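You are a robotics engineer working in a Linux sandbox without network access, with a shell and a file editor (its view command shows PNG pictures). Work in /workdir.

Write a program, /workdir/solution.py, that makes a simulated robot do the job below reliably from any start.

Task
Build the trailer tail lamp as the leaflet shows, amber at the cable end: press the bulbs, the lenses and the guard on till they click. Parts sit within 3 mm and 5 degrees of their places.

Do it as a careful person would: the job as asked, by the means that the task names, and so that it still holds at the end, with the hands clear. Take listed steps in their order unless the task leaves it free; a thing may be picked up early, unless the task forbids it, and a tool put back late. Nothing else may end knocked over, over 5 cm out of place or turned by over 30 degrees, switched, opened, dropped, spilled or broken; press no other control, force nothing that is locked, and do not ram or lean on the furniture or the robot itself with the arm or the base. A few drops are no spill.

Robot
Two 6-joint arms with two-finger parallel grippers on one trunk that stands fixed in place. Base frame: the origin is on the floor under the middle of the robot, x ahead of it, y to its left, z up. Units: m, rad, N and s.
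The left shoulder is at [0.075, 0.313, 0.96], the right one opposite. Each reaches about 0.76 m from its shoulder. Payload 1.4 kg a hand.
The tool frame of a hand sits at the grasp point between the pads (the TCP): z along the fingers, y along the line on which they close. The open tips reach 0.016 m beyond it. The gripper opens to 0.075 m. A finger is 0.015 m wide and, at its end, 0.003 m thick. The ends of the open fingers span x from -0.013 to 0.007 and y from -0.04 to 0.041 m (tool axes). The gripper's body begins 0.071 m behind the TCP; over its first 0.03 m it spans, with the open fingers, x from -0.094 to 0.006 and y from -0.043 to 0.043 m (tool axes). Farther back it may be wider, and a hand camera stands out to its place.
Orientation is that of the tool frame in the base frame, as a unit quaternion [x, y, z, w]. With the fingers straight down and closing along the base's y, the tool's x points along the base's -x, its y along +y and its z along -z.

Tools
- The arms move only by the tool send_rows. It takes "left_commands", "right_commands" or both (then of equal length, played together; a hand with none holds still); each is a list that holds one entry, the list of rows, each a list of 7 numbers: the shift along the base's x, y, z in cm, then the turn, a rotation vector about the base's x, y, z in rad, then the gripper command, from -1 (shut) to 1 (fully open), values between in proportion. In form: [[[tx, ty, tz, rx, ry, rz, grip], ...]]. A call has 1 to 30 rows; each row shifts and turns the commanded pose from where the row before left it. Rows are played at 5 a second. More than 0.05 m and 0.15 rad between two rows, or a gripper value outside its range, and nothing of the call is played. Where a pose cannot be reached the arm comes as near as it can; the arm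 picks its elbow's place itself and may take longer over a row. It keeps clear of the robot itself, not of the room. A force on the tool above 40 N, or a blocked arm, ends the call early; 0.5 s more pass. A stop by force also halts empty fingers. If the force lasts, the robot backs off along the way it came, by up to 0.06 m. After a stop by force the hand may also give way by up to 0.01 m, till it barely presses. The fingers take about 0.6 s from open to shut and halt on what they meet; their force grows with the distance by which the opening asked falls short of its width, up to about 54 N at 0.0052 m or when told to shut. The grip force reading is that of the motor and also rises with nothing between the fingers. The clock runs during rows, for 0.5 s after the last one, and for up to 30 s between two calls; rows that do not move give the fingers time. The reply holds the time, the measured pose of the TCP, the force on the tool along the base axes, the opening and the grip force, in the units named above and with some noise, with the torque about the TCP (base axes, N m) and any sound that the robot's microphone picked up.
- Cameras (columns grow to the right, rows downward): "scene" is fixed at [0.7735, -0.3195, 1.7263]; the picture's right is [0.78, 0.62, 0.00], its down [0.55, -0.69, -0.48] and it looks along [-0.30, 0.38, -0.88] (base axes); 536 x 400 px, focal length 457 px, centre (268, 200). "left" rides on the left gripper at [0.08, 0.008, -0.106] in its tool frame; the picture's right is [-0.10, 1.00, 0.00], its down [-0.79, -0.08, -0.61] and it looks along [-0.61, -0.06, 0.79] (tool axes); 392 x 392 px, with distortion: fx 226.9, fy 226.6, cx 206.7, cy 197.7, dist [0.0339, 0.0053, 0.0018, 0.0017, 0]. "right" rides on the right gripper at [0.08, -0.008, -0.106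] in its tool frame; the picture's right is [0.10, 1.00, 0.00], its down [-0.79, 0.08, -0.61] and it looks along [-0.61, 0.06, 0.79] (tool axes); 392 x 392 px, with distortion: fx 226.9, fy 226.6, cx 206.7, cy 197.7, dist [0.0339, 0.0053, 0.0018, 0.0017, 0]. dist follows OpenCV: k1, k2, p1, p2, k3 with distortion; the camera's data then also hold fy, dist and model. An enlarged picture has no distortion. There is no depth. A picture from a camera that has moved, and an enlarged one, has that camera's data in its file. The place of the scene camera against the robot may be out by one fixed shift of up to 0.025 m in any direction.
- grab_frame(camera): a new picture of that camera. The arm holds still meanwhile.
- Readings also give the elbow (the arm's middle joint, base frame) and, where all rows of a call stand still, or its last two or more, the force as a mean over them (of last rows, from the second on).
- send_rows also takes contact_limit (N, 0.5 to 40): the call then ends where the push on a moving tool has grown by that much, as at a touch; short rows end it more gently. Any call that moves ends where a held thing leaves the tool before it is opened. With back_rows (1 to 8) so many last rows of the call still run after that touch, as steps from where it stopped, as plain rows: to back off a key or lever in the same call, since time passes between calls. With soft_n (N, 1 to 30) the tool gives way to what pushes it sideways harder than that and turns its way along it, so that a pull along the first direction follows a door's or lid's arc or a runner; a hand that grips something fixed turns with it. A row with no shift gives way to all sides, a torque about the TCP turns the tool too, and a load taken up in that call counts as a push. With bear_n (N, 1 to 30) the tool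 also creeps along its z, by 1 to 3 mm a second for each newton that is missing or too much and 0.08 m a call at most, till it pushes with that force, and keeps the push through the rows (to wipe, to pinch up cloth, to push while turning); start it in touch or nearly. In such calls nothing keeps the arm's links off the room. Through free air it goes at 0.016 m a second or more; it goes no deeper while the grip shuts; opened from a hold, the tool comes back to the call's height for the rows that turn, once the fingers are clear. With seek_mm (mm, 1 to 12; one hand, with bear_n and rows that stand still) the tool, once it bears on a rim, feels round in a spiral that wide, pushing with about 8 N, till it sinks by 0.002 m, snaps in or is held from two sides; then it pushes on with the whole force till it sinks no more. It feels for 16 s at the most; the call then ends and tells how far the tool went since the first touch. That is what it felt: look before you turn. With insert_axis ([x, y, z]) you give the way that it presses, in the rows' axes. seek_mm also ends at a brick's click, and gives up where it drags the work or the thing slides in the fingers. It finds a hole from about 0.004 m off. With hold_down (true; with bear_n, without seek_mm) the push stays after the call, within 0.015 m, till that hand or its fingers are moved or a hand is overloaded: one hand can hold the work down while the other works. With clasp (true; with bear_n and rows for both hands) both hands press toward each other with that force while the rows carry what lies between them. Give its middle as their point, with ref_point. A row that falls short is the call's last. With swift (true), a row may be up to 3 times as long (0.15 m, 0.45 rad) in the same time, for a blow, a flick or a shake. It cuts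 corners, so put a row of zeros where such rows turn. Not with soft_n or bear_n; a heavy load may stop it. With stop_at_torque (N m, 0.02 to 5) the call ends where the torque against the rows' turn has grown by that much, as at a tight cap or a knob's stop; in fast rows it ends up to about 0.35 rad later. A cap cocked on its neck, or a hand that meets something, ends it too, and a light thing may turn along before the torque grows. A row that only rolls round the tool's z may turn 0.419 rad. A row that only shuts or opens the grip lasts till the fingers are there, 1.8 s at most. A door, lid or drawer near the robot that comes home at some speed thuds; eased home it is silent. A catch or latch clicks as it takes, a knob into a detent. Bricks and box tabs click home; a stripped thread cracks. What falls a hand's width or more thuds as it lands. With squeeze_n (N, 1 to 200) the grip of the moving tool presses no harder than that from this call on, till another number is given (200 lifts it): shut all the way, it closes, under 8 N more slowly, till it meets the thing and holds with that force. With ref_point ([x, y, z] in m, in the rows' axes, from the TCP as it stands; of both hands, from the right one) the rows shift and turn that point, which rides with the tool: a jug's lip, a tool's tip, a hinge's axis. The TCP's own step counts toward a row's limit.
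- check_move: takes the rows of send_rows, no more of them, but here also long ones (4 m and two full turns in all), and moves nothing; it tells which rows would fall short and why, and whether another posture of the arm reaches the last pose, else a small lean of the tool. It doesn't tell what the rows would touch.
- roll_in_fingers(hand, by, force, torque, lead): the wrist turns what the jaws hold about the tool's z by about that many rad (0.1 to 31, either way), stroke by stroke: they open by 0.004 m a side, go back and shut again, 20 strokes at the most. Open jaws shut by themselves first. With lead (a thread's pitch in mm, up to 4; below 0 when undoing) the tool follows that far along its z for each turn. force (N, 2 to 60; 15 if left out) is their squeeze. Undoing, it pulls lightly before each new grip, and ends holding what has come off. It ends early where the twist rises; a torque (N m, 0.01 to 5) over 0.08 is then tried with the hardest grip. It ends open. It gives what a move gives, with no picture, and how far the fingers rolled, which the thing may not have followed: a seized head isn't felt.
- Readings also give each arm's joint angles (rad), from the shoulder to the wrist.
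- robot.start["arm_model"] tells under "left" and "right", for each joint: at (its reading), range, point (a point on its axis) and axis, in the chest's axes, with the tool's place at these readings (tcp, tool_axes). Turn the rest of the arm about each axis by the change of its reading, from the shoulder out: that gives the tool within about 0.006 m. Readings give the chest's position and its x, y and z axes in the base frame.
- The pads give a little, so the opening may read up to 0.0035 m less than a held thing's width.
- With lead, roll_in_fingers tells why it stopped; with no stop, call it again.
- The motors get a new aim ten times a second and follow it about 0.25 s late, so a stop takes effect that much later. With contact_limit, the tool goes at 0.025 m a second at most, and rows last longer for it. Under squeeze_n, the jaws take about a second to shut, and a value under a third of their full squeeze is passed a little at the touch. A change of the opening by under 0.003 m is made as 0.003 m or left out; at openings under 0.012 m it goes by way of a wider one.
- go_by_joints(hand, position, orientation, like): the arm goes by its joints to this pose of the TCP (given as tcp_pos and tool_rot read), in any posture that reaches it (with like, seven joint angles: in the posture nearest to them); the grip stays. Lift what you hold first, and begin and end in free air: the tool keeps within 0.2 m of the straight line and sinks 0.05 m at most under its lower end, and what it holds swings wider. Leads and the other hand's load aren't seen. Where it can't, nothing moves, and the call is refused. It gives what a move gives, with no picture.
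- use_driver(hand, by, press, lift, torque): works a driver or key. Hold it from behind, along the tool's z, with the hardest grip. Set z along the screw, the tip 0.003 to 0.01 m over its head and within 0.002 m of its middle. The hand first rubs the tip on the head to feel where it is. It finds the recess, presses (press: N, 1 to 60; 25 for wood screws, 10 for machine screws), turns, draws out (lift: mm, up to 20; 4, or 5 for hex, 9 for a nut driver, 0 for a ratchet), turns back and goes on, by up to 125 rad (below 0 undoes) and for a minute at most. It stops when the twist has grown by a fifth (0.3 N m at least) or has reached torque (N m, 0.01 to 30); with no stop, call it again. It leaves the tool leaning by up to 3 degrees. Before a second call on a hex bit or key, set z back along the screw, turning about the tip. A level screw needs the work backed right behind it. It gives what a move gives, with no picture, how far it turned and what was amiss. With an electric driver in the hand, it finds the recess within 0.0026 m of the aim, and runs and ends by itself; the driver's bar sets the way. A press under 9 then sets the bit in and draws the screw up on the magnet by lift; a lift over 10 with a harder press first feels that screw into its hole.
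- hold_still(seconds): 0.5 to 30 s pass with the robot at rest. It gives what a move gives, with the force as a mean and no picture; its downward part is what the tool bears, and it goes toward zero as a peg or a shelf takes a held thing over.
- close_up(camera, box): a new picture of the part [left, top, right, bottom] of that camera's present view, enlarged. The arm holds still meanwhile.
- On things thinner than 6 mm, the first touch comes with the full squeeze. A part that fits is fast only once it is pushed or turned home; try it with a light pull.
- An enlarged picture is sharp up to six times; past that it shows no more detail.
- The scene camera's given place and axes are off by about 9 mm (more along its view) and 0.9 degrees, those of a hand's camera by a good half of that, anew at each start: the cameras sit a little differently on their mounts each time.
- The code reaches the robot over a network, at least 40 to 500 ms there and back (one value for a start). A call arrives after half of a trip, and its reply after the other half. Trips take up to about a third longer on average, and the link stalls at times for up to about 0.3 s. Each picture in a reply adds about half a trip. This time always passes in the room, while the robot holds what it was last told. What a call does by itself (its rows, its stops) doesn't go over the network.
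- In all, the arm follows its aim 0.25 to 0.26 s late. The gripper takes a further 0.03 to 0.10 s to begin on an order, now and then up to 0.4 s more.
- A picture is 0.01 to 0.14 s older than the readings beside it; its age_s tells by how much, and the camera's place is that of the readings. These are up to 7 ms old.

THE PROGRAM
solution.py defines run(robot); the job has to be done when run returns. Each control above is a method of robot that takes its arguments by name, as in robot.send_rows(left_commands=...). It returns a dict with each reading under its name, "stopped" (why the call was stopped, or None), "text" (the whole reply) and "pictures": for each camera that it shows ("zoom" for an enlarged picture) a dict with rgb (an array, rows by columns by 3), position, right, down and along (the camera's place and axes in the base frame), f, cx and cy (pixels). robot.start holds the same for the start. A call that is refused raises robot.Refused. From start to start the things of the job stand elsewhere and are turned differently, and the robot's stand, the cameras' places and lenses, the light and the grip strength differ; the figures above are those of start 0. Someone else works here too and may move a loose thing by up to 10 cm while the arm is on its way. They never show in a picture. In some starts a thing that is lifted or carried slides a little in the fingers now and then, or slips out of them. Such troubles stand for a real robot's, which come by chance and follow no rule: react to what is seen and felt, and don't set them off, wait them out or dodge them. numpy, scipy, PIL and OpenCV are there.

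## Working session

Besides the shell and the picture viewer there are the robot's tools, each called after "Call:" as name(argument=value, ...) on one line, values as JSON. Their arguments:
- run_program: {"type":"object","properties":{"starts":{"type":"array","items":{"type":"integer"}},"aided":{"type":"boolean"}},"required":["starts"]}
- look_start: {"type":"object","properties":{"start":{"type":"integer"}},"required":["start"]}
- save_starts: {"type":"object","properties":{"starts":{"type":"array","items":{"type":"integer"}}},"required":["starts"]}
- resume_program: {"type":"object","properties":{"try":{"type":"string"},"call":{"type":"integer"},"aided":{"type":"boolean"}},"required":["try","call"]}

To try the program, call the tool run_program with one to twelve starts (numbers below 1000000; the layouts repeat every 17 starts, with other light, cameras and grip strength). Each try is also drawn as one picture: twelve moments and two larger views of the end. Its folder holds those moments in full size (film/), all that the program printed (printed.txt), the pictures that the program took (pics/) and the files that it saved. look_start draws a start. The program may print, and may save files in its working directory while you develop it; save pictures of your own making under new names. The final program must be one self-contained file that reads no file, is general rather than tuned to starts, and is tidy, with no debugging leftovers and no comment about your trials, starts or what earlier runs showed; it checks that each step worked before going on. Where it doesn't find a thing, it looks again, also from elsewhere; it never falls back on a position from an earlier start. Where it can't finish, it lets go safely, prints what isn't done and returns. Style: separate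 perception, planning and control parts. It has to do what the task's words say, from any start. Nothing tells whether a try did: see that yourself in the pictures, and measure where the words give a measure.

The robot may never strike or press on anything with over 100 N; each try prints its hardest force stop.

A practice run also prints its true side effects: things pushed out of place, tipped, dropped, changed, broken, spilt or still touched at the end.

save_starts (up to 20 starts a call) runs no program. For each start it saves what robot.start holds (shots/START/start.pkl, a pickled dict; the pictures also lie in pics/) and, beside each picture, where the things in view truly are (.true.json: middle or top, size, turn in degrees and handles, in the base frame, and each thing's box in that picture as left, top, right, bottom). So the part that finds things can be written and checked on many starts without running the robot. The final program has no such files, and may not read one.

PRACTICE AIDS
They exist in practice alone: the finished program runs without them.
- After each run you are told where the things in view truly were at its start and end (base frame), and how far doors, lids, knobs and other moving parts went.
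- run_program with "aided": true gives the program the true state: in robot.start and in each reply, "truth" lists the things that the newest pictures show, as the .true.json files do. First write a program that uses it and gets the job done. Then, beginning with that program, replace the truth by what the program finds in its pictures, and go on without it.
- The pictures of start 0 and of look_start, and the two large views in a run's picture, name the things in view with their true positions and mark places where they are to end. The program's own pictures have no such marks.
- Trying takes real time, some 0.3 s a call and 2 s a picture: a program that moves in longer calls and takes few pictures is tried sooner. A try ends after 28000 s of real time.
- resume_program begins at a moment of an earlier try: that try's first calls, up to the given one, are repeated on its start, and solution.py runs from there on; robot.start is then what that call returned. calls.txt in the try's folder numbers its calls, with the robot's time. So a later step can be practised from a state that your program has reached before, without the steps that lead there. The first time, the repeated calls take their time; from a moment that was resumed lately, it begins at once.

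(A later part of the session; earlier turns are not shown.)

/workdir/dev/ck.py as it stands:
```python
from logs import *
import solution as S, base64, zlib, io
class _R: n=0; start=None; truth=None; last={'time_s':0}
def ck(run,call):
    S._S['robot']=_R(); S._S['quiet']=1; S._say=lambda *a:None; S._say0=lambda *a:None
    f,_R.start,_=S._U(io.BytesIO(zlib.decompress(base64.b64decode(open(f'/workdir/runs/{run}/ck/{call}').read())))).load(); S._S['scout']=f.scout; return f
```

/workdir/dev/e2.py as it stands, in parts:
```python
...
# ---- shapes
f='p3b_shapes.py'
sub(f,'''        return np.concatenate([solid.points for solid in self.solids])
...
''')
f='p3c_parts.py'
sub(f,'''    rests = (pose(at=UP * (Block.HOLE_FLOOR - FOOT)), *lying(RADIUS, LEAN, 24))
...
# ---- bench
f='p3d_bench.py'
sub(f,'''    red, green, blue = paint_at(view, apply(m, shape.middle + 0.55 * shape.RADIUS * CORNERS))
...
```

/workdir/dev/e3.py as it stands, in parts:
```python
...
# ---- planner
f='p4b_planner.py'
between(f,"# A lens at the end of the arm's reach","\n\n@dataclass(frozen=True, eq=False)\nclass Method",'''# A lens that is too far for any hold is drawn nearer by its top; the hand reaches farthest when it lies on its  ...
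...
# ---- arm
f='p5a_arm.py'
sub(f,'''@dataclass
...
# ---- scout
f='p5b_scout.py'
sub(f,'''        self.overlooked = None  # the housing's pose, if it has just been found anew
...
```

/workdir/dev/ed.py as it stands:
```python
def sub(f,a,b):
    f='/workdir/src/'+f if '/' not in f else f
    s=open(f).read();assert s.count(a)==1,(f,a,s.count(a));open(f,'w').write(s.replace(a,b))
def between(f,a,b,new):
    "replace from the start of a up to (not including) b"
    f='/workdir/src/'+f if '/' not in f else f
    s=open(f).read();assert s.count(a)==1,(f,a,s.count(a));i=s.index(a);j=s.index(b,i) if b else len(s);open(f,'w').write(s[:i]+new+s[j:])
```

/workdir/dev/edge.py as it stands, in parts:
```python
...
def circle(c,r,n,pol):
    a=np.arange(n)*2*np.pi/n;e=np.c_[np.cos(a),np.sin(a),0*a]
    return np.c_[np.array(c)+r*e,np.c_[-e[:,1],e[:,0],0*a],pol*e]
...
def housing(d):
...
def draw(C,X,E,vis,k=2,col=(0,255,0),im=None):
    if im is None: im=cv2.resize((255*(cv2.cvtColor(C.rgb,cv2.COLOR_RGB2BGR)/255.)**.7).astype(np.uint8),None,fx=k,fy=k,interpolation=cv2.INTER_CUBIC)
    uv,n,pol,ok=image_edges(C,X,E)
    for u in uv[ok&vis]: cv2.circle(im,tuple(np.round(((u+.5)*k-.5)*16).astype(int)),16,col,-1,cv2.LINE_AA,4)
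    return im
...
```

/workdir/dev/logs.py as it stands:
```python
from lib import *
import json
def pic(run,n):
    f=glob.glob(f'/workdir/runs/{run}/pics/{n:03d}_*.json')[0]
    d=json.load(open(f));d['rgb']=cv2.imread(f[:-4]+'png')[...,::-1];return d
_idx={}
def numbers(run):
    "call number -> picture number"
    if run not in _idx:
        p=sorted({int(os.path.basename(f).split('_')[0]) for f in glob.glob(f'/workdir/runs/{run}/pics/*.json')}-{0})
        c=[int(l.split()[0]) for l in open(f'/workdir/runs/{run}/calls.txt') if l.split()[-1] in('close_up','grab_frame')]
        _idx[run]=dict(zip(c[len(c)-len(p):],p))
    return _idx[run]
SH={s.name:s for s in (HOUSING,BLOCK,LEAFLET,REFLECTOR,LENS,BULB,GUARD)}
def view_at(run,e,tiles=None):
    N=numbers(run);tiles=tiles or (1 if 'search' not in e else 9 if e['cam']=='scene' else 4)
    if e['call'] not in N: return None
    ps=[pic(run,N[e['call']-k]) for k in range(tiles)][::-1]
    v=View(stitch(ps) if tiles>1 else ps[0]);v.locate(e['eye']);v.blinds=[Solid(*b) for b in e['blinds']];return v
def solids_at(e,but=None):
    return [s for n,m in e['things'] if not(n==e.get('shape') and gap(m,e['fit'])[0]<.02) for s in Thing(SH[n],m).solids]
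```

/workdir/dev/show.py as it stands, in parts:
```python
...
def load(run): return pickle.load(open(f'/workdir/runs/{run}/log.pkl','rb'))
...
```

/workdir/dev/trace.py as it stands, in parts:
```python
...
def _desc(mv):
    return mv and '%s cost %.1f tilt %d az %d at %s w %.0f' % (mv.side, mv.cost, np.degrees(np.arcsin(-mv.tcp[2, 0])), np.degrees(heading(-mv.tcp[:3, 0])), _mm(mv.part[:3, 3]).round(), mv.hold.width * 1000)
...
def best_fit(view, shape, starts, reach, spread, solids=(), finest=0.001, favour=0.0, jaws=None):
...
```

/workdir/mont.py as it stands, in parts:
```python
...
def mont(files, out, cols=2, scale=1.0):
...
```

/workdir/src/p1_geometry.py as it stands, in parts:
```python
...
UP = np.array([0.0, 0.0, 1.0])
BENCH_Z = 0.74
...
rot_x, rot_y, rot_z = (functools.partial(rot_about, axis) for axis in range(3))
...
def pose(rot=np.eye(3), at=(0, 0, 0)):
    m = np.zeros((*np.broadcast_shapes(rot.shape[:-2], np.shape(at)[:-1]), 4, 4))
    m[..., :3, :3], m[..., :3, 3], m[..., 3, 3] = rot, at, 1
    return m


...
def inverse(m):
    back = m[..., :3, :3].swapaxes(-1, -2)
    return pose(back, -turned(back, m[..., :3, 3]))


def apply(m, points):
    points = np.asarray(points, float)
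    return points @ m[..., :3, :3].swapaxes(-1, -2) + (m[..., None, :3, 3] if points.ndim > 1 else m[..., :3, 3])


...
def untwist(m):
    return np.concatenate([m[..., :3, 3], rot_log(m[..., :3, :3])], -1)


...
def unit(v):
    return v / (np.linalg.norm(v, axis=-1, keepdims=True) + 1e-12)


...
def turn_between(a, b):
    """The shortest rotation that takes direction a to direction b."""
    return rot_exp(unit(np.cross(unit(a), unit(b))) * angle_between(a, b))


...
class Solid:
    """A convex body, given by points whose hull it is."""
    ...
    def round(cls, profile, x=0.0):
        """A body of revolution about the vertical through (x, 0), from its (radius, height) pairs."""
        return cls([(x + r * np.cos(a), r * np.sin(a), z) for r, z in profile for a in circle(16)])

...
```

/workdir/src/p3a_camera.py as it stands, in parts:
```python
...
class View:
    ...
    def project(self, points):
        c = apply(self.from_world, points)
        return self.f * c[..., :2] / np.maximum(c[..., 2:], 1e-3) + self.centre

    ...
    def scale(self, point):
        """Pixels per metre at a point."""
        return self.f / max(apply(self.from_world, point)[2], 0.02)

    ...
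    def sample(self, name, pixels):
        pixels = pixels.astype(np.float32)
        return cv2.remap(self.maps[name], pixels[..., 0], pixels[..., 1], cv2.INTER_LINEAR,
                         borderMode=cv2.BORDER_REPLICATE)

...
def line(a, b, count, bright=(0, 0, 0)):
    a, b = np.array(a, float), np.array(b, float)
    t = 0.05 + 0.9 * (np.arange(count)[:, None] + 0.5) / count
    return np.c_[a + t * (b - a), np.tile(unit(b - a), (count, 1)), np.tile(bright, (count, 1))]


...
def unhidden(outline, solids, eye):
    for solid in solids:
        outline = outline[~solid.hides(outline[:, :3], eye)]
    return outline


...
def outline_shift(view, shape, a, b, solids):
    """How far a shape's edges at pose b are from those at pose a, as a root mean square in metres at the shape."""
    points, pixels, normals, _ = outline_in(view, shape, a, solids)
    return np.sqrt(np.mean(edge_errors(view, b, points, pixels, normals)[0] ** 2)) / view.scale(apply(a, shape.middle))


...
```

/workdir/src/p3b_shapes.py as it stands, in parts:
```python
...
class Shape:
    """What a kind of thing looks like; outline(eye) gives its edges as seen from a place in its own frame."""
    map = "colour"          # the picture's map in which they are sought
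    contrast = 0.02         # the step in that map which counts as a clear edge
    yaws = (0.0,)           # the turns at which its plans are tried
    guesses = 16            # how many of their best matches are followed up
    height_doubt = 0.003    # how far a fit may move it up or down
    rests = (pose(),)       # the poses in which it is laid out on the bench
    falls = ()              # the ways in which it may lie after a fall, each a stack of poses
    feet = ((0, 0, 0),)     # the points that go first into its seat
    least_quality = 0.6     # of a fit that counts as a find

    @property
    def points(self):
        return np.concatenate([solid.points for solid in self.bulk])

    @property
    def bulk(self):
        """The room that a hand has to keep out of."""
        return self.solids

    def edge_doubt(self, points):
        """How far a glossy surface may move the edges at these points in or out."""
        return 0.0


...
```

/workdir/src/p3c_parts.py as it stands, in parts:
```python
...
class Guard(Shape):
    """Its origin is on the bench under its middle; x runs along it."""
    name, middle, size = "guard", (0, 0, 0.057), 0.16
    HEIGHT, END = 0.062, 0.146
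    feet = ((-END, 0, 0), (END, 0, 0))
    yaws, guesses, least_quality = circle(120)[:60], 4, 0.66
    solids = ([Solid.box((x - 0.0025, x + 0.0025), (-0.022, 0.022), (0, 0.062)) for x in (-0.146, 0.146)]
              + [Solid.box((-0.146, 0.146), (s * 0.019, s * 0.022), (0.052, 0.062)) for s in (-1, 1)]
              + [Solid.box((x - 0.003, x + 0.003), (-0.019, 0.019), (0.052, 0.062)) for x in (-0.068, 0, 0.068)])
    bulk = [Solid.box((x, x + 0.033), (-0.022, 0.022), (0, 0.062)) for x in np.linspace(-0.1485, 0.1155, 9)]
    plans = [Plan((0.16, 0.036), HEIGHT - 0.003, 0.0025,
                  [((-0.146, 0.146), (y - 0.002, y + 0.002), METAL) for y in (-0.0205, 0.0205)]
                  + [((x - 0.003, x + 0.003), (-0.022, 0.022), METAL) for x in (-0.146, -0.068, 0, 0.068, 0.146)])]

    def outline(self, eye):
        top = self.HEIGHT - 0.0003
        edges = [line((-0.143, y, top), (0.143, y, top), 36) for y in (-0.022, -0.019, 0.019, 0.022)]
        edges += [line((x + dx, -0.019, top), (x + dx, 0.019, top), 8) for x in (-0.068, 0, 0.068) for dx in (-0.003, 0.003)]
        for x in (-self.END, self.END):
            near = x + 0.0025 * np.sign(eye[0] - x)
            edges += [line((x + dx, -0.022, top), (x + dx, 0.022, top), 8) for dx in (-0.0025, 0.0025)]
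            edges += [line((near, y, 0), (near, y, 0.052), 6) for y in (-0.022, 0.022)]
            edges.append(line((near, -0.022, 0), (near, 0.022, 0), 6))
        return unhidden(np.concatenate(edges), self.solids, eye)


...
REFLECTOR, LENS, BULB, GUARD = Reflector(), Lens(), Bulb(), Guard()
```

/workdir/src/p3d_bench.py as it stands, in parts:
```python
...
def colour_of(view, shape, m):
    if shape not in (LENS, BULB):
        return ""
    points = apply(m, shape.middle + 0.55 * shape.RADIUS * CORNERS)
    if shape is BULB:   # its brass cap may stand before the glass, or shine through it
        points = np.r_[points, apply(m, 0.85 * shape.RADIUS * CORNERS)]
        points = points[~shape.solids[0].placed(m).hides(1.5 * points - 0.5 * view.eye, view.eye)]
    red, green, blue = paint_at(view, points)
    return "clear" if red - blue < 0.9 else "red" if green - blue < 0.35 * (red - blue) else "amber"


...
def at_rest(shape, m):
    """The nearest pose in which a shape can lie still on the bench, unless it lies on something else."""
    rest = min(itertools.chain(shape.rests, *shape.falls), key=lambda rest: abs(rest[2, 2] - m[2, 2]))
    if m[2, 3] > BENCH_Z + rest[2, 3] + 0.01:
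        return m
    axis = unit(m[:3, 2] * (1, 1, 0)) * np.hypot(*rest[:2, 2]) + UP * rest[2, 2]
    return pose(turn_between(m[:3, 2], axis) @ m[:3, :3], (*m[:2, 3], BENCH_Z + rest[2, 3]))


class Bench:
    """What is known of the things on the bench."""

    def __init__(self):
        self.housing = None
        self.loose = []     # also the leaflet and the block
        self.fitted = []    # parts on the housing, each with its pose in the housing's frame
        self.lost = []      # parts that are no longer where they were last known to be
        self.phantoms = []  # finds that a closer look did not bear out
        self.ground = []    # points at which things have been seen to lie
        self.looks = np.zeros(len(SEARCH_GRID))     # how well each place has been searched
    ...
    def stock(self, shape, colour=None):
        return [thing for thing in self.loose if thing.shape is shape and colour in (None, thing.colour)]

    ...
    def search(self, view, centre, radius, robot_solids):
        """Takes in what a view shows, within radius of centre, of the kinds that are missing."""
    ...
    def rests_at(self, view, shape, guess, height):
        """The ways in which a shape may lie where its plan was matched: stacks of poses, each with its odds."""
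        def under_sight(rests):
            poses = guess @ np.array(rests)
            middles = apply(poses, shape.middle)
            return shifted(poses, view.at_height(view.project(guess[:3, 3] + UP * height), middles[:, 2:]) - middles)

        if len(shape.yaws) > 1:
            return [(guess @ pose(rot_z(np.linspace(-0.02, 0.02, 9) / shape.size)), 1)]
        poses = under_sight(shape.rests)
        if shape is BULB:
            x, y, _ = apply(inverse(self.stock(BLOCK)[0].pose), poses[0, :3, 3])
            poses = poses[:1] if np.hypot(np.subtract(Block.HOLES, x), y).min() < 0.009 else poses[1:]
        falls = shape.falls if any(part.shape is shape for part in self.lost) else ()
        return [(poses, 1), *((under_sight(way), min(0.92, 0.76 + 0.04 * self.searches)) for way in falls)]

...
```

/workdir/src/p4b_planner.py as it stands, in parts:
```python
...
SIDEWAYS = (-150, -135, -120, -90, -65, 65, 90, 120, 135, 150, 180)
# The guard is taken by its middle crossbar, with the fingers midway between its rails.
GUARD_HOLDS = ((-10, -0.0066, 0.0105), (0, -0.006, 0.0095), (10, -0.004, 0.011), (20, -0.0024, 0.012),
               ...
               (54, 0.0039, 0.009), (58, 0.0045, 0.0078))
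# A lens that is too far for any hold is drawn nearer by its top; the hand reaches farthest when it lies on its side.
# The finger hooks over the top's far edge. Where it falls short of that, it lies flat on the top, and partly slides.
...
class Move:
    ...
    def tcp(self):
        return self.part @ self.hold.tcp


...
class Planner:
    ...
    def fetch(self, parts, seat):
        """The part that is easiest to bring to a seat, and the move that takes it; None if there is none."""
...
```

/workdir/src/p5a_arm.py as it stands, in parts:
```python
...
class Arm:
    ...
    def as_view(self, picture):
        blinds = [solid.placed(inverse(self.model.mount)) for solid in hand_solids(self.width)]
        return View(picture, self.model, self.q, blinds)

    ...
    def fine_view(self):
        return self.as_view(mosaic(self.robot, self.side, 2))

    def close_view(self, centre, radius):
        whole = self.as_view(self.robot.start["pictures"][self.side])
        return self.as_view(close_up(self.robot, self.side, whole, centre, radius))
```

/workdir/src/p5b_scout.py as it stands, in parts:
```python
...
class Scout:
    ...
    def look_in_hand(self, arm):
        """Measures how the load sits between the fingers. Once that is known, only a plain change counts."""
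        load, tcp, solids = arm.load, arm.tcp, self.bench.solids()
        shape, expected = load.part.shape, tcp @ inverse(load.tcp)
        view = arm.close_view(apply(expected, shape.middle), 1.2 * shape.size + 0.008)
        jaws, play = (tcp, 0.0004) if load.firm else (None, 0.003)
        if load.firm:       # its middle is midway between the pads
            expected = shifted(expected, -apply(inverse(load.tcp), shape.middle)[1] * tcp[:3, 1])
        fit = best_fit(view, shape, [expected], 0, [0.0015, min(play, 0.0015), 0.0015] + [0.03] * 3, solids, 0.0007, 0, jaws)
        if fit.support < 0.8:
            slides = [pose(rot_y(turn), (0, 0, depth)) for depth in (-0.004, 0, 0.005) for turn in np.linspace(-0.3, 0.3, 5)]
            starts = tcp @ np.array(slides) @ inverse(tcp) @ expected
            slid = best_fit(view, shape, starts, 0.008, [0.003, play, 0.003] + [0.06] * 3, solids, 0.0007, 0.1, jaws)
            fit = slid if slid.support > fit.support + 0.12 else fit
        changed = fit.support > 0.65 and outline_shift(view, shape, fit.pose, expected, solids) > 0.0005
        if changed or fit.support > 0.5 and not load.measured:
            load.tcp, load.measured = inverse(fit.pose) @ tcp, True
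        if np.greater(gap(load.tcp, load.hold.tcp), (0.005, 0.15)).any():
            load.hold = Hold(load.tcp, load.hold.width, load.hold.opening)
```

View /workdir/v/a.png

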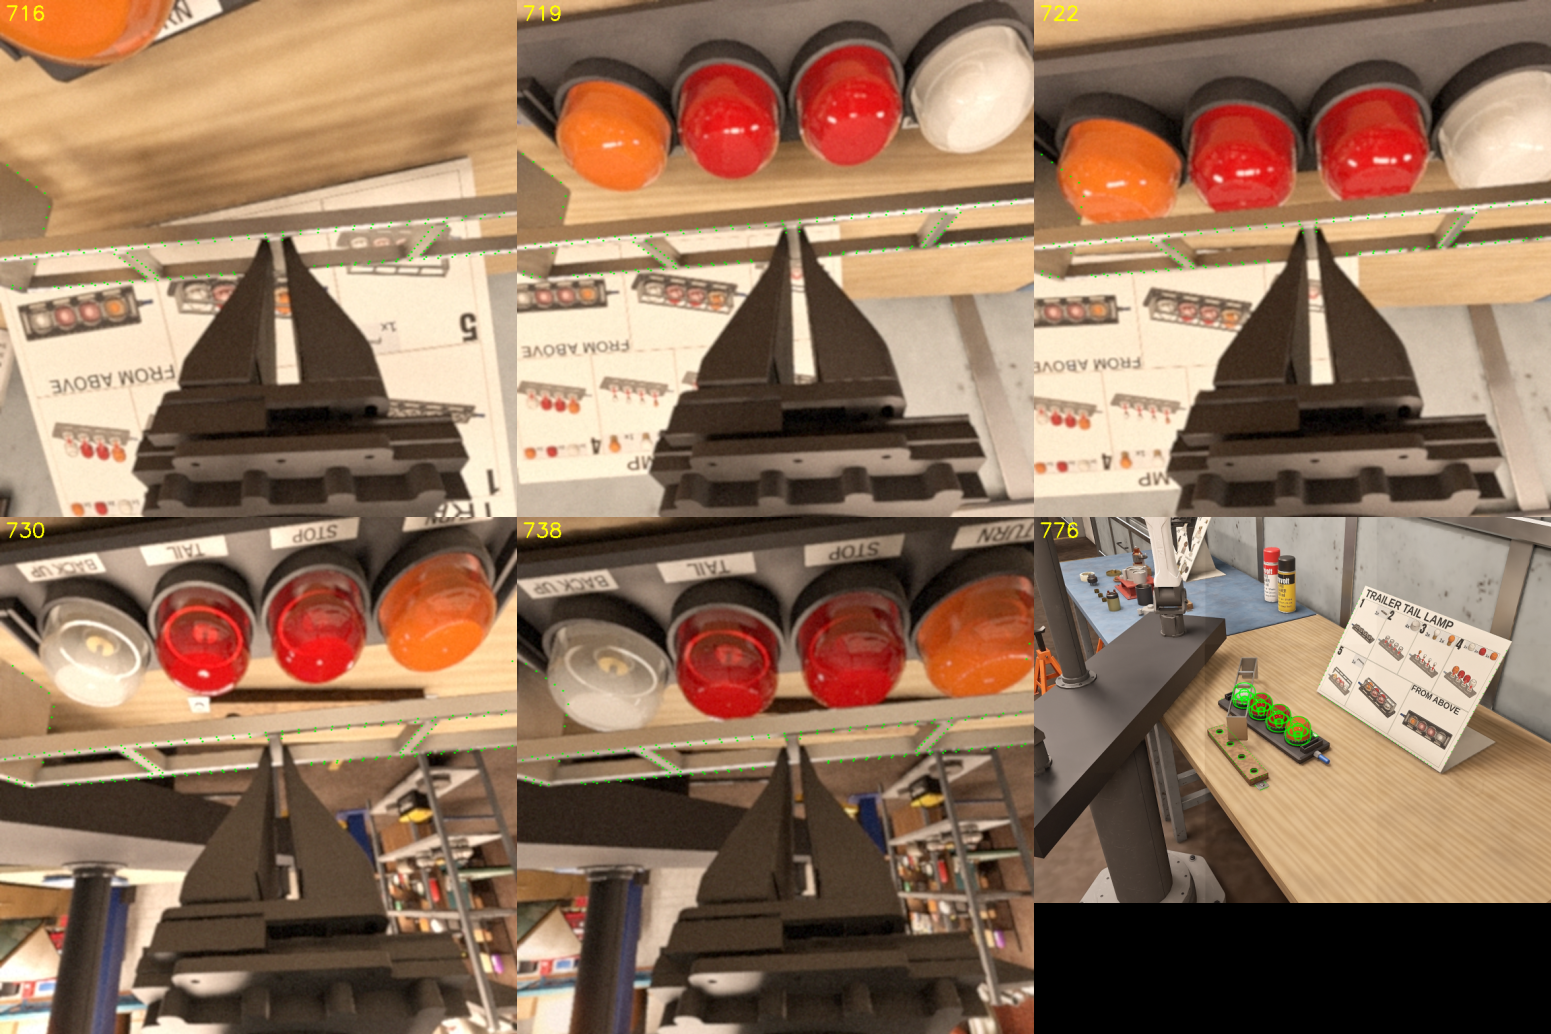

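```bash
cd /workdir/dev; export OMP_NUM_THREADS=1; cat > t73.py <<'EOF'
from logs import *
def make(low,thin):
  class G(Guard):
    def outline(self, eye):
        top = self.HEIGHT - 0.0003
        edges=[]
        steep=(eye[2]-top)>thin*abs(eye[1])
        for y in (-0.0205,0.0205):
            side=0.0015*np.sign(eye[1]-y)
            E=[(y-side,top)]+[(y+side,top)]*int(steep)+[(y+side,0.052)]*int(low and abs(eye[1]-y)>.25*(eye[2]-top))
            edges += [line((-0.143, *e), (0.143, *e), 36) for e in E]
        for x in (-0.068,0,0.068):
            edges += [line((x + dx, -0.019, top), (x + dx, 0.019, top), 8) for dx in (-0.003, 0.003)]
        for x in (-self.END, self.END):
            near = x + 0.0025 * np.sign(eye[0] - x)
            edges += [line((x + dx, -0.022, top), (x + dx, 0.022, top), 8) for dx in (-0.0025, 0.0025)]
            edges += [line((near, y, 0), (near, y, 0.052), 6) for y in (-0.022, 0.022)]
            edges.append(line((near, -0.022, 0), (near, 0.022, 0), 6))
        return unhidden(np.concatenate(edges), self.solids, eye)
  return G()
V=[GUARD,make(1,0),make(1,.45),make(1,.8)]
if __name__=='__main__':
  sc=[]
  for s in (66,77,74,76,67,78):
    run='038_start%d'%s;seen=set()
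    for e in load(run)[::-1]:
        if e.get('shape')!='guard' or e['call'] in seen: continue
        seen.add(e['call'])
        if e['cam']=='scene' and len(seen)%4: continue
        v=view_at(run,e);o=[]
        for g in V:
            if e['cam']=='scene':
                sol=solids_at(e)+[Solid(*r) for r in e['robot']]
                o+=[best_fit(v,g,m,.015,[.01]*3+[.02,.02,.1],sol).support for m in (e['starts'],e['starts']@pose(at=(0,.04,0)))]
            else:
                f=best_fit(v,g,[e['fit']],.003,e['spread'],solids_at(e),.0007);o.append('%.2f/%.2f %s'%(f.support,f.quality,np.round(1000*(apply(inverse(e['fit'])@f.pose,GUARD.feet)-GUARD.feet)[:,1:].ravel(),1)))
        if e['cam']=='scene': sc.append(o)
        else: print(s,e['call'],'H' if e['held'] else ' ',' | '.join(o))
  print(np.percentile(sc,[0,10,50,90,100],axis=0).round(2))
EOF
python3 t73.py | sed -E 's/ +/ /g'
```

```text
66 738 H 0.60/0.68 [0.1 0. 0.1 0. ] | 0.60/0.69 [-0.1 -0.5 -0.4 -0. ] | 0.66/0.72 [-0.8 -0.9 -0.2 -0.1] | 0.66/0.72 [-0.8 -0.9 -0.2 -0.1]
66 733 H 0.49/0.63 [ 0.1 -0.3 -0.3 0.4] | 0.53/0.67 [ 0.5 -1.7 -2. 1. ] | 0.71/0.75 [ 1. -2.1 -1.3 0.6] | 0.71/0.75 [ 1. -2.1 -1.3 0.6]
66 730 H 0.62/0.69 [ 1.2 -1.3 -1.3 0.1] | 0.55/0.67 [-0.4 -1. 0.2 -0.4] | 0.65/0.72 [ 0.4 -1.7 -1.2 0.1] | 0.65/0.72 [ 0.4 -1.7 -1.2 0.1]
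66 722 H 0.53/0.66 [-0.7 0.3 0.8 -0.4] | 0.44/0.61 [-0.9 1.8 2.1 -1.2] | 0.53/0.65 [-1.2 2.2 2.2 -1.6] | 0.53/0.65 [-1.2 2.2 2.2 -1.6]
66 719 H 0.53/0.67 [ 0.1 -0. 0.2 -0.1] | 0.44/0.61 [ 0. 0.1 0.5 -0.1] | 0.46/0.61 [-1.1 2.1 2.8 -0.2] | 0.46/0.61 [-1.1 2.1 2.8 -0.2]
66 716 H 0.60/0.67 [ 0.2 -0.1 0.1 0. ] | 0.46/0.58 [ 0.7 0.3 0. -0.1] | 0.55/0.58 [1.8 0.6 1.5 1.8] | 0.55/0.58 [1.8 0.6 1.5 1.8]
66 711 0.62/0.68 [ 0. 0. -0.1 -0.1] | 0.54/0.63 [-0.9 0. -0.3 -0.2] | 0.54/0.63 [-0.9 0. -0.3 -0.2] | 0.74/0.70 [-3.5 -0.1 -3.7 0.3]
66 708 0.88/0.85 [-0.1 0. -0.2 -0.1] | 0.69/0.73 [-1. -0.1 -1.1 -0.3] | 0.69/0.73 [-1. -0.1 -1.1 -0.3] | 0.69/0.73 [-1. -0.1 -1.1 -0.3]
77 653 H 0.71/0.75 [-1.7 -0.4 -2.8 0.2] | 0.67/0.72 [ 1.9 -0.2 1.3 0.2] | 0.67/0.72 [ 1.9 -0.2 1.3 0.2] | 0.85/0.81 [ 2.7 -0.6 0.3 0.3]
77 651 H 0.71/0.76 [-0.3 0.1 -0.5 0. ] | 0.66/0.73 [ 2.2 0.4 2.6 -0.2] | 0.70/0.75 [ 4. -0. 2.9 0.1] | 0.81/0.79 [ 3.9 0.1 2.7 -0. ]
77 649 H 0.68/0.74 [-0.2 0.1 -0.3 0.1] | 0.63/0.72 [2.4 0.5 1.9 0.2] | 0.71/0.75 [3.1 0.4 2.2 0.1] | 0.71/0.75 [3.1 0.4 2.2 0.1]
77 646 H 0.71/0.76 [-0.2 0.1 0.2 -0.1] | 0.57/0.68 [ 0. 0. 0.3 -0. ] | 0.72/0.76 [3.7 0.1 3. 0.1] | 0.72/0.76 [3.7 0.1 3. 0.1]
77 641 0.86/0.85 [-0.1 -0. -0.1 -0. ] | 0.67/0.74 [-1.2 0. -1.8 -0.2] | 0.67/0.74 [-1.2 0. -1.8 -0.2] | 0.79/0.77 [-1. 0.1 -3.7 -0.7]
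77 638 0.92/0.90 [-0.1 0. -0.1 0. ] | 0.72/0.77 [-0.2 0.1 -0.4 -0. ] | 0.72/0.77 [-0.2 0.1 -0.4 -0. ] | 0.72/0.77 [-0.2 0.1 -0.4 -0. ]
74 594 H 0.94/0.90 [ 0. -0. -0. 0.] | 0.72/0.78 [ 0.1 -0. 0.1 0. ] | 0.72/0.78 [ 0.1 -0. 0.1 0. ] | 0.70/0.77 [ 2. -1.1 0.1 1.3]
74 592 H 0.98/0.93 [ 0. -0. -0. 0.] | 0.73/0.78 [ 0.1 -0. 0.1 0. ] | 0.73/0.78 [ 0.1 -0. 0.1 0. ] | 0.65/0.73 [ 1.6 -0.8 0.4 1. ]
74 589 H 0.88/0.89 [ 0. -0. -0. 0.] | 0.67/0.76 [ 0.1 0. 0.2 -0. ] | 0.67/0.76 [ 0.1 0. 0.2 -0. ] | 0.65/0.73 [ 2.3 -0.1 1.1 0.5]
74 586 H 0.95/0.90 [-0. 0. -0. 0.] | 0.75/0.78 [ 0.1 0. 0.1 -0. ] | 0.75/0.78 [ 0.1 0. 0.1 -0. ] | 0.62/0.71 [ 2.1 -0.1 1.2 0.4]
74 580 0.88/0.87 [ 0. -0. 0. 0.] | 0.69/0.75 [-0.1 -0. -0.1 0. ] | 0.69/0.75 [-0.1 -0. -0.1 0. ] | 0.69/0.75 [-0.1 -0. -0.1 0. ]
74 575 0.92/0.91 [ 0.1 0.1 0.1 -0. ] | 0.73/0.78 [-0.1 0.1 -0.1 0. ] | 0.73/0.78 [-0.1 0.1 -0.1 0. ] | 0.73/0.78 [-0.1 0.1 -0.1 0. ]
76 680 H 0.92/0.84 [ 0.1 -0.1 0.1 0. ] | 0.73/0.80 [ 0.5 -0.3 0. 0.1] | 0.73/0.80 [ 0.5 -0.3 0. 0.1] | 0.73/0.80 [ 0.5 -0.3 0. 0.1]
76 677 H 0.87/0.86 [ 0. -0. -0. 0.] | 0.68/0.77 [ 0.2 -0.1 0. 0. ] | 0.68/0.77 [ 0.2 -0.1 0. 0. ] | 0.68/0.77 [ 0.2 -0.1 0. 0. ]
76 673 H 0.86/0.87 [ 0. -0.1 -0. -0. ] | 0.65/0.76 [ 0.5 -0.4 0.1 0. ] | 0.65/0.76 [ 0.5 -0.4 0.1 0. ] | 0.65/0.76 [ 0.5 -0.4 0.1 0. ]
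76 670 H 0.82/0.84 [-0.1 0.1 -0. 0. ] | 0.65/0.78 [ 0.2 -0.1 0. 0.1] | 0.65/0.78 [ 0.2 -0.1 0. 0.1] | 0.65/0.78 [ 0.2 -0.1 0. 0.1]
76 665 0.86/0.88 [ 0.1 0. 0. -0. ] | 0.68/0.77 [-0.1 0. -0.1 -0.1] | 0.68/0.77 [-0.1 0. -0.1 -0.1] | 0.68/0.77 [-0.1 0. -0.1 -0.1]
76 662 0.82/0.85 [ 0.2 0.1 0.1 -0. ] | 0.67/0.74 [-0.1 -0. -0.1 -0.1] | 0.67/0.74 [-0.1 -0. -0.1 -0.1] | 0.67/0.74 [-0.1 -0. -0.1 -0.1]
67 710 H 0.97/0.84 [-0. 0. -0. -0.] | 0.76/0.80 [ 0.3 -0.1 0. 0.1] | 0.76/0.80 [ 0.3 -0.1 0. 0.1] | 0.76/0.80 [ 0.3 -0.1 0. 0.1]
67 708 H 0.97/0.88 [-0. 0. -0. -0.] | 0.80/0.83 [ 0.2 -0.1 0.1 0.1] | 0.80/0.83 [ 0.2 -0.1 0.1 0.1] | 0.80/0.83 [ 0.2 -0.1 0.1 0.1]
67 705 H 0.97/0.91 [ 0. -0. -0. 0.] | 0.81/0.82 [0.1 0. 0. 0. ] | 0.81/0.82 [0.1 0. 0. 0. ] | 0.81/0.82 [0.1 0. 0. 0. ]
67 702 H 0.93/0.88 [ 0. -0. -0. 0.] | 0.75/0.81 [ 0.2 -0.1 0. 0.1] | 0.75/0.81 [ 0.2 -0.1 0. 0.1] | 0.75/0.81 [ 0.2 -0.1 0. 0.1]
67 697 0.87/0.88 [ 0.1 0. 0. -0.1] | 0.69/0.77 [-0. 0.1 -0.1 -0.1] | 0.69/0.77 [-0. 0.1 -0.1 -0.1] | 0.69/0.77 [-0. 0.1 -0.1 -0.1]
67 694 0.83/0.87 [ 0.3 0.2 0.1 -0.2] | 0.64/0.73 [-0.5 -0.1 -0.2 0.1] | 0.64/0.73 [-0.5 -0.1 -0.2 0.1] | 0.64/0.73 [-0.5 -0.1 -0.2 0.1]
78 624 H 1.00/0.88 [ 0. -0. -0.1 0. ] | 0.80/0.83 [ 0.2 -0.1 -0. 0. ] | 0.80/0.83 [ 0.2 -0.1 -0. 0. ] | 0.80/0.83 [ 0.2 -0.1 -0. 0. ]
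78 621 H 0.93/0.88 [-0. 0. -0. -0.] | 0.74/0.80 [ 0.4 -0.2 0. 0.1] | 0.74/0.80 [ 0.4 -0.2 0. 0.1] | 0.74/0.80 [ 0.4 -0.2 0. 0.1]
78 619 H 0.86/0.89 [-0.1 0.1 0. -0. ] | 0.70/0.78 [ 0.7 -0.4 -0. 0.3] | 0.70/0.78 [ 0.7 -0.4 -0. 0.3] | 0.70/0.78 [ 0.7 -0.4 -0. 0.3]
78 616 H 0.87/0.88 [ 0. -0. -0.1 0. ] | 0.74/0.81 [ 0. 0. 0. -0.1] | 0.74/0.81 [ 0. 0. 0. -0.1] | 0.74/0.81 [ 0. 0. 0. -0.1]
78 610 0.89/0.90 [ 0. -0. 0.1 0. ] | 0.72/0.79 [-0. -0.1 -0. 0. ] | 0.72/0.79 [-0. -0.1 -0. 0. ] | 0.72/0.79 [-0. -0.1 -0. 0. ]
78 606 0.84/0.88 [ 0. -0. 0. -0.] | 0.64/0.75 [-0. 0.1 -0.1 0. ] | 0.64/0.75 [-0. 0.1 -0.1 0. ] | 0.64/0.75 [-0. 0.1 -0.1 0. ]
[[0.62 0.2 0.5 0.22 0.5 0.22 0.5 0.22]
 [0.85 0.23 0.72 0.3 0.72 0.3 0.72 0.3 ]
 [0.92 0.37 0.77 0.37 0.77 0.37 0.77 0.37]
 [0.96 0.52 0.9 0.43 0.9 0.43 0.9 0.43]
 [0.99 0.59 0.96 0.55 0.96 0.55 0.96 0.55]]
```

```bash
cd /workdir/dev; export OMP_NUM_THREADS=1; cat > t74.py <<'EOF'
from logs import *
for s,c in ((74,594),(74,586),(76,677),(67,705),(78,616),(77,641),(77,646),(66,716)):
    run='038_start%d'%s;e=[e for e in load(run) if e['call']==c][-1];v=view_at(run,e);m=e['fit'];eye=apply(inverse(m),v.eye);sg=np.sign(eye[1])
    zs=np.arange(.044,.060,.0002);o=[]
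    for y in (sg*.022,-sg*.019):
        P=np.array([[(x,y,z) for x in np.linspace(-.06,.06,60)] for z in zs]);px=v.project(apply(m,P))
        g=np.linalg.norm(np.gradient(v.sample('colour',px),axis=0),axis=2).mean(1);o.append((round(zs[g.argmax()],4),round(float(g.max()/np.median(g)),1)))
    print(s,c,eye,o)
EOF
python3 t74.py
```

```text
74 594 [ 0.0103 -0.1213  0.1458] [(np.float64(0.0532), 4.9), (np.float64(0.0468), 5.5)]
74 586 [ 0.0103 -0.1209  0.1461] [(np.float64(0.0538), 11.0), (np.float64(0.0536), 6.6)]
76 677 [-0.0065 -0.094   0.1543] [(np.float64(0.0532), 7.4), (np.float64(0.054), 5.8)]
67 705 [-0.0056 -0.0967  0.1559] [(np.float64(0.0532), 1.8), (np.float64(0.0538), 4.7)]
78 616 [ 0.0093 -0.098   0.1545] [(np.float64(0.0538), 15.8), (np.float64(0.0538), 10.0)]
77 641 [0.0037 0.1382 0.1537] [(np.float64(0.0538), 8.8), (np.float64(0.0538), 8.1)]
77 646 [-0.002  -0.1401  0.1232] [(np.float64(0.0538), 10.0), (np.float64(0.054), 3.4)]
66 716 [-0.0061 -0.1324  0.1191] [(np.float64(0.0538), 4.1), (np.float64(0.054), 5.5)]
```

```bash
cd /workdir/dev; export OMP_NUM_THREADS=1; sed -i 's/(y+side,0.052)/(y+side,0.0538)/; s/V=\[.*/V=[GUARD,make(1,0),make(1,.55)]/' t73.py; python3 t73.py | sed -E 's/ +/ /g' | awk 'NR<=17 || NR%4==0 || NR>38'
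```

```text
66 738 H 0.60/0.68 [0.1 0. 0.1 0. ] | 0.52/0.65 [-0.2 -0.4 -0.7 -0.1] | 0.61/0.68 [-1.5 -0.3 0.1 -0.8]
66 733 H 0.49/0.63 [ 0.1 -0.3 -0.3 0.4] | 0.45/0.62 [-0.2 -1.2 -0.2 0.3] | 0.55/0.66 [ 0.4 -1.3 -0.5 -0.2]
66 730 H 0.62/0.69 [ 1.2 -1.3 -1.3 0.1] | 0.50/0.64 [ 1. -1.4 -1.9 0.2] | 0.61/0.68 [-0.8 -0.8 0.6 -0.7]
66 722 H 0.53/0.66 [-0.7 0.3 0.8 -0.4] | 0.62/0.72 [ 0.1 0.2 0.6 -0. ] | 0.60/0.69 [-1.4 1.2 2.2 -0.4]
66 719 H 0.53/0.67 [ 0.1 -0. 0.2 -0.1] | 0.67/0.76 [ 0.1 0.6 1.1 -0.2] | 0.68/0.74 [-1.3 1.5 1.7 -0.1]
66 716 H 0.60/0.67 [ 0.2 -0.1 0.1 0. ] | 0.67/0.72 [ 0.2 -0.4 0.3 0.3] | 0.64/0.67 [-0.8 -0.2 0.5 0.5]
66 711 0.62/0.68 [ 0. 0. -0.1 -0.1] | 0.76/0.77 [-0.7 -0. -0.2 0.1] | 0.76/0.77 [-0.7 -0. -0.2 0.1]
66 708 0.88/0.85 [-0.1 0. -0.2 -0.1] | 0.90/0.86 [-0.4 -0. -0.4 0.1] | 0.90/0.86 [-0.4 -0. -0.4 0.1]
77 653 H 0.71/0.75 [-1.7 -0.4 -2.8 0.2] | 0.74/0.77 [-2.2 -0.2 -2.9 0.2] | 0.66/0.72 [-2.1 -0.4 -3.2 0.3]
77 651 H 0.71/0.76 [-0.3 0.1 -0.5 0. ] | 0.71/0.76 [-1.1 0.4 -0.9 0. ] | 0.64/0.72 [-2.8 -0.2 1.6 0.1]
77 649 H 0.68/0.74 [-0.2 0.1 -0.3 0.1] | 0.75/0.79 [ 0.1 0.2 -0.7 0.1] | 0.79/0.79 [-0.8 0.7 -0.4 0.1]
77 646 H 0.71/0.76 [-0.2 0.1 0.2 -0.1] | 0.77/0.80 [-0.3 0.2 0.2 -0.1] | 0.74/0.76 [-0.5 0.2 0.3 -0. ]
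77 641 0.86/0.85 [-0.1 -0. -0.1 -0. ] | 0.83/0.83 [ 0.7 0. 0. -0. ] | 0.83/0.83 [ 0.7 0. 0. -0. ]
77 638 0.92/0.90 [-0.1 0. -0.1 0. ] | 0.94/0.90 [ 0.1 -0.1 -0.1 -0. ] | 0.94/0.90 [ 0.1 -0.1 -0.1 -0. ]
74 594 H 0.94/0.90 [ 0. -0. -0. 0.] | 0.90/0.89 [-0.7 0.2 -0.1 -0.1] | 0.90/0.89 [-0.7 0.2 -0.1 -0.1]
74 592 H 0.98/0.93 [ 0. -0. -0. 0.] | 0.99/0.92 [-0.5 0.1 -0.1 -0. ] | 0.99/0.92 [-0.5 0.1 -0.1 -0. ]
74 589 H 0.88/0.89 [ 0. -0. -0. 0.] | 0.87/0.87 [-0.1 -0.2 -0.9 0.4] | 0.87/0.87 [-0.1 -0.2 -0.9 0.4]
74 575 0.92/0.91 [ 0.1 0.1 0.1 -0. ] | 0.92/0.89 [0.3 0.1 0.1 0.1] | 0.92/0.89 [0.3 0.1 0.1 0.1]
76 670 H 0.82/0.84 [-0.1 0.1 -0. 0. ] | 0.87/0.90 [ 0.3 -0.2 0. 0.1] | 0.87/0.90 [ 0.3 -0.2 0. 0.1]
67 708 H 0.97/0.88 [-0. 0. -0. -0.] | 0.96/0.92 [-0.2 0.1 -0. -0. ] | 0.96/0.92 [-0.2 0.1 -0. -0. ]
67 694 0.83/0.87 [ 0.3 0.2 0.1 -0.2] | 0.84/0.85 [-0. 0.1 -0. 0.2] | 0.84/0.85 [-0. 0.1 -0. 0.2]
78 616 H 0.87/0.88 [ 0. -0. -0.1 0. ] | 0.90/0.90 [-0.1 -0. -0.3 0.1] | 0.90/0.90 [-0.1 -0. -0.3 0.1]
[[0.62 0.2 0.61 0.21 0.61 0.21]
 [0.85 0.23 0.87 0.36 0.87 0.36]
 [0.92 0.37 0.93 0.41 0.93 0.41]
 [0.96 0.52 0.97 0.48 0.97 0.48]
 [0.99 0.59 0.99 0.54 0.99 0.54]]
```

```bash
cd /workdir/dev; export OMP_NUM_THREADS=1; cat > e.py <<'EOF'
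from ed import *
sub('p3c_parts.py','    HEIGHT, END = 0.062, 0.146\n','    HEIGHT, UNDERSIDE, END = 0.062, 0.0538, 0.146\n')
sub('p3c_parts.py','(s * 0.019, s * 0.022), (0.052, 0.062)','(s * 0.019, s * 0.022), (0.054, 0.062)')
sub('p3c_parts.py','(-0.019, 0.019), (0.052, 0.062)','(-0.019, 0.019), (0.054, 0.062)')
sub('p3c_parts.py','''        edges = [line((-0.143, y, top), (0.143, y, top), 36) for y in (-0.022, -0.019, 0.019, 0.022)]
''','''        edges = [line((-0.143, y + dy, z), (0.143, y + dy, z), 36) for y in (-0.0205, 0.0205)
                 for dy, z in ((-0.0015, top), (0.0015, top), (0.0015 * np.sign(eye[1] - y), self.UNDERSIDE))
                 if z == top or abs(eye[1] - y) > 0.25 * (eye[2] - top)]
''')
sub('p3c_parts.py','(near, y, 0.052), 6)','(near, y, self.UNDERSIDE), 6)')
EOF
python3 e.py; cat > t75.py <<'EOF'
from logs import *
run='038_start66';L=load(run);e0=[e for e in L if e['call']==716][0];rel=inverse(e0['tcp'])@e0['fit'];ims=[]
for c in (716,719,722,730,733,738):
    e=[e for e in L if e['call']==c][-1];v=view_at(run,e);tcp=e['tcp'];ex=tcp@rel;o=[]
    for fin in (.0007,.00099,.0015):
        f=best_fit(v,GUARD,[ex],0,[.0015,.0004,.0015]+[.03]*3,[],fin,0,tcp)
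        slides = [pose(rot_y(turn), (0, 0, depth)) for depth in (-0.004, 0, 0.005) for turn in np.linspace(-0.3, 0.3, 5)]
        g=best_fit(v,GUARD,tcp@np.array(slides)@rel,.008,[.003,.0004,.003]+[.06]*3,[],fin,.1,tcp)
        h=best_fit(v,GUARD,[g.pose],.002,[.003,.002,.003]+[.06]*3,[],fin,.1,tcp)
        print(c,fin,*['%.2f %s'%(k.support,(1000*untwist(inverse(tcp)@k.pose@inverse(rel))).round()) for k in (f,g,h)])
    if c in (719,733): ims.append(draw(v,GUARD,h.pose,2)[400:900])
mont(ims,'/workdir/v/a.png',1,1)
EOF
python3 t75.py | sed -E 's/ +/ /g'
```

```text
716 0.0007 0.68 [-0. 0. 0. 1. -2. -2.] 0.68 [-0. 0. 0. 1. -2. -2.] 0.66 [-0. 0. 0. 2. -2. -2.]
716 0.00099 0.68 [-0. 0. 0. 1. -2. -2.] 0.68 [-0. 0. 0. 1. -2. -2.] 0.66 [-0. -0. 0. 2. -2. -2.]
716 0.0015 0.66 [ 0. 0. 0. 1. -2. -2.] 0.65 [ 0. 0. 0. 1. -2. -2.] 0.65 [ 0. -0. 0. 1. -2. -2.]
719 0.0007 0.34 [-2. 0. 1. 3. 23. -1.] 0.62 [ 2. 0. 6. 5. 14. 0.] 0.63 [ 2. 0. 6. 5. 14. 0.]
719 0.00099 0.34 [-2. 0. 1. 3. 24. -1.] 0.62 [ 2. 0. 6. 5. 14. 0.] 0.63 [ 2. 0. 6. 6. 14. 0.]
719 0.0015 0.34 [-2. 0. 1. 3. 24. -1.] 0.62 [ 2. 0. 6. 4. 14. -0.] 0.62 [ 2. 0. 6. 4. 14. -0.]
722 0.0007 0.37 [-2. 1. 1. 15. 23. 7.] 0.64 [ 2. 0. 6. 5. 19. 1.] 0.63 [ 2. -0. 6. -2. 18. -4.]
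722 0.00099 0.38 [-2. 1. 1. 15. 23. 7.] 0.63 [ 2. 0. 6. 5. 19. 1.] 0.63 [ 2. 0. 6. 3. 18. -1.]
722 0.0015 0.37 [-2. 1. 1. 15. 23. 7.] 0.62 [ 2. 0. 6. 5. 22. 1.] 0.61 [ 2. 0. 6. 5. 21. 0.]
730 0.0007 0.43 [-1. 0. 4. 6. 44. 4.] 0.52 [ 3. 0. 12. 6. 78. 2.] 0.52 [ 3. 0. 12. 6. 79. 2.]
730 0.00099 0.43 [-1. 0. 4. 6. 44. 4.] 0.52 [ 3. 0. 12. 6. 78. 2.] 0.52 [ 3. 0. 12. 6. 79. 2.]
730 0.0015 0.43 [-1. 0. 4. 6. 44. 3.] 0.51 [ 3. 0. 12. 7. 78. 3.] 0.52 [ 3. 0. 12. 7. 78. 3.]
733 0.0007 0.37 [ 3. 0. 1. -3. 24. -6.] 0.45 [ 4. -0. 9. -8. 96. -5.] 0.63 [ 4. -0. 10. 6. 162. 6.]
733 0.00099 0.31 [1. 0. 1. 4. 5. 4.] 0.66 [ 5. 0. 10. 6. 166. 6.] 0.66 [ 5. -0. 10. 7. 166. 7.]
733 0.0015 0.31 [1. 0. 1. 4. 7. 4.] 0.45 [ 4. -0. 10. -7. 96. -4.] 0.41 [ 3. -0. 12. -2. 114. 1.]
738 0.0007 0.41 [ 2. 1. 3. 11. 19. 6.] 0.50 [ 5. -2. 10. -30. 155. -14.] 0.54 [ 5. -3. 9. -41. 156. -21.]
738 0.00099 0.42 [ 2. 1. 3. 11. 18. 6.] 0.56 [ 5. -1. 9. -2. 172. 0.] 0.57 [ 5. -1. 10. -8. 172. -4.]
738 0.0015 0.31 [ 1. -0. 1. -2. 15. 16.] 0.36 [ 6. -1. 6. -28. 83. -15.] 0.46 [ 7. 1. 6. -29. 129. -23.]
```

View /workdir/v/a.png

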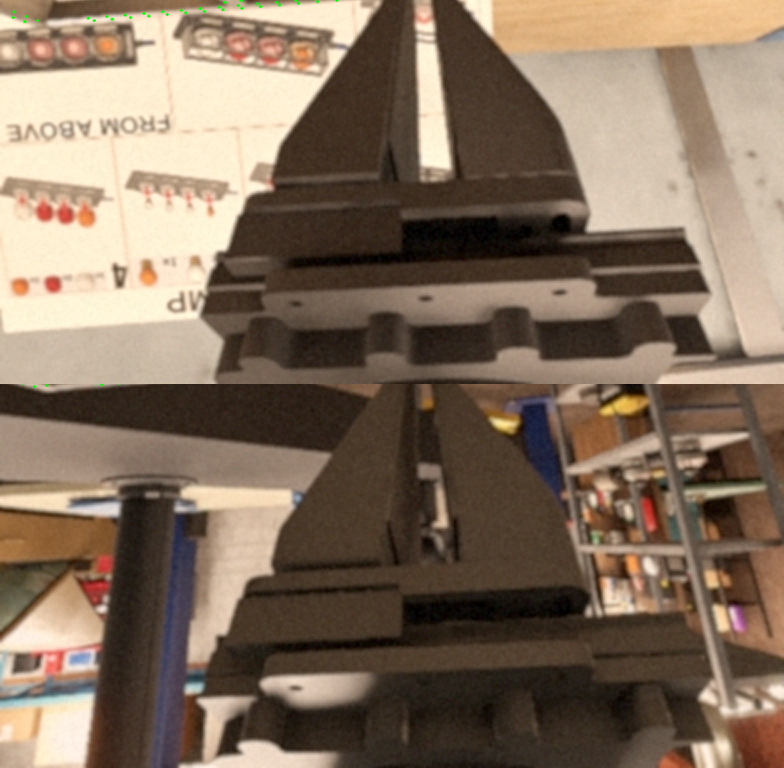

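```bash
cd /workdir/dev; export OMP_NUM_THREADS=1; cat > e.py <<'EOF'
from ed import *
sub('p5a_arm.py','''        whole = self.as_view(self.robot.start["pictures"][self.side])
        return''','''        whole = self.as_view(self.robot.start["pictures"][self.side])
        if radius * whole.scale(centre) > whole.size[1] / 2:
            return self.fine_view()
        return''')
between('p5b_scout.py','''        if fit.support < 0.8:
            slides''','''        if changed or''','''        enough = 0.65
        if fit.support < 0.8:
            slides = [pose(rot_y(turn), (0, 0, depth)) for depth in (-0.004, 0, 0.005) for turn in np.linspace(-0.3, 0.3, 9)]
            starts = tcp @ np.array(slides) @ inverse(tcp) @ expected
            slid = best_fit(view, shape, starts, 0.008, [0.003, play, 0.003] + [0.06] * 3, solids, 0.0007, 0.1, jaws)
            if slid.support > fit.support + 0.12:
                fit, enough = slid, np.clip(fit.support + 0.2, 0.55, enough)
        changed = fit.support > enough and outline_shift(view, shape, fit.pose, expected, solids) > 0.0005
''')
sub('p3b_shapes.py','''each a stack of poses
''','''each a stack of poses
    perches = ()            # and those in which it may then stand on other things
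''')
sub('p3c_parts.py','''    yaws, guesses, least_quality = circle(120)[:60], 4, 0.66
''','''    yaws, guesses, least_quality = circle(120)[:60], 4, 0.66
    perches = [pose(rot_z(np.linspace(-0.12, 0.12, 9)) @ rot_y(pitch), UP * height)
               for height, pitch in ((0.016, 0), (0.03, 0), (0.01, -0.065), (0.01, 0.065), (0.016, -0.11), (0.016, 0.11))]
''')
between('p3d_bench.py','''    if m[2, 3] > BENCH_Z + rest[2, 3]''','''

class Bench''','''    axis = unit(m[:3, 2] * (1, 1, 0)) * np.hypot(*rest[:2, 2]) + UP * rest[2, 2]
    rested = pose(turn_between(m[:3, 2], axis) @ m[:3, :3], (*m[:2, 3], BENCH_Z + rest[2, 3]))
    return rested if (apply(m, shape.feet) - apply(rested, shape.feet))[:, 2].max() < 0.011 else m
''')
between('p3d_bench.py','''        if len(shape.yaws) > 1:
''','''        if shape is BULB:
            x, y, _''','''        poses = guess @ pose(rot_z(np.linspace(-0.02, 0.02, 9) / shape.size)) if len(shape.yaws) > 1 else under_sight(shape.rests)
''')
sub('p3d_bench.py','falls = shape.falls if any','falls = (*shape.falls, *shape.perches) if any')
between('p4b_planner.py','''# The guard is taken by its middle crossbar''','''# A lens that is too far''','''# The guard is taken by its middle crossbar, with the fingers midway between its rails; less deep if it lies on a lens.
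GUARD_HOLDS = ((-10, -0.0066, 0.0105, 0), (0, -0.006, 0.0095, 0), (10, -0.004, 0.011, 0), (20, -0.0024, 0.012, 0.1),
               (30, -0.001, 0.012, 0.5), (35, 0, 0.0118, 0.6), (40, 0.001, 0.0115, 0.7), (45, 0.0021, 0.0108, 0.8),
               (50, 0.0033, 0.01, 0.9), (54, 0.0039, 0.009, 1), (58, 0.0045, 0.0078, 1.1), (0, -0.004, 0.016, 3))
''')
EOF
python3 e.py; cd ..; ./build.sh; cd dev; cat > t76.py <<'EOF'
from ck import *
run='038_start66'
for e in [e for e in load(run) if e['call']>742 and 'search' in e][:9]:
    f=ck(run,742);b=f.bench;b.searches=4
    v=view_at(run,e);t=time.time();b.search(v,e['search'],.35 if e['cam']!='scene' else .62,[])
    g=b.stock(S.GUARD)
    print(e['call'],e['cam'],[(round(x.quality,2),x.pose[:3,3],x.pose[2,:2]) for x in g],'%.0fs'%(time.time()-t),g and (lambda r:r and S._desc(r[1]))(f.planner.fetch(g,b.housing.pose@pose(at=(0,0,.021)))))
EOF
python3 t76.py
```

```text
2502 solution.pyTraceback (most recent call last):
  File "/workdir/dev/t76.py", line 4, in <module>
    f=ck(run,742);b=f.bench;b.searches=4
  File "/workdir/dev/ck.py", line 6, in ck
    f,_R.start,_=S._U(io.BytesIO(zlib.decompress(base64.b64decode(open(f'/workdir/runs/{run}/ck/{call}').read())))).load(); S._S['scout']=f.scout; return f
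                                                                  ~~~~^^^^^^^^^^^^^^^^^^^^^^^^^^^^^^^^^^
FileNotFoundError: [Errno 2] No such file or directory: '/workdir/runs/038_start66/ck/742'
```

```bash
cd /workdir/dev; export OMP_NUM_THREADS=1; ls ../runs/038_start66/ck | sort -n | tail -8 | tr '\n' ' '; ls ../runs/038_start66/ck | wc -l; ls ../runs/038_start66/
```

```text
1013 1106 1152 1244 1336 1432 1528 1619 64
calls.txt
ck
film
film.png
log.pkl
pics
printed.txt
solution.py
trace.txt
```

```bash
cd /workdir/dev; export OMP_NUM_THREADS=1; ls ../runs/038_start66/ck | sort -n | awk '$1>700&&$1<800' | tr '\n' ' '; sed -i 's/ck(run,742)/ck(run,743)/' t76.py; python3 t76.py
```

```text
703 716 726 730 741 743 748 left [] 1s []
754 left [] 4s []
759 left [(np.float64(0.74), array([0.305, 0.163, 0.757]), array([-0.002,  0.002]))] 4s left cost 3.1 tilt 0 az 11 at [305. 163. 757.] w 6
765 left [] 4s []
776 scene [] 6s []
781 left [] 3s []
787 left [] 4s []
792 left [] 1s []
797 left [] 4s []
```

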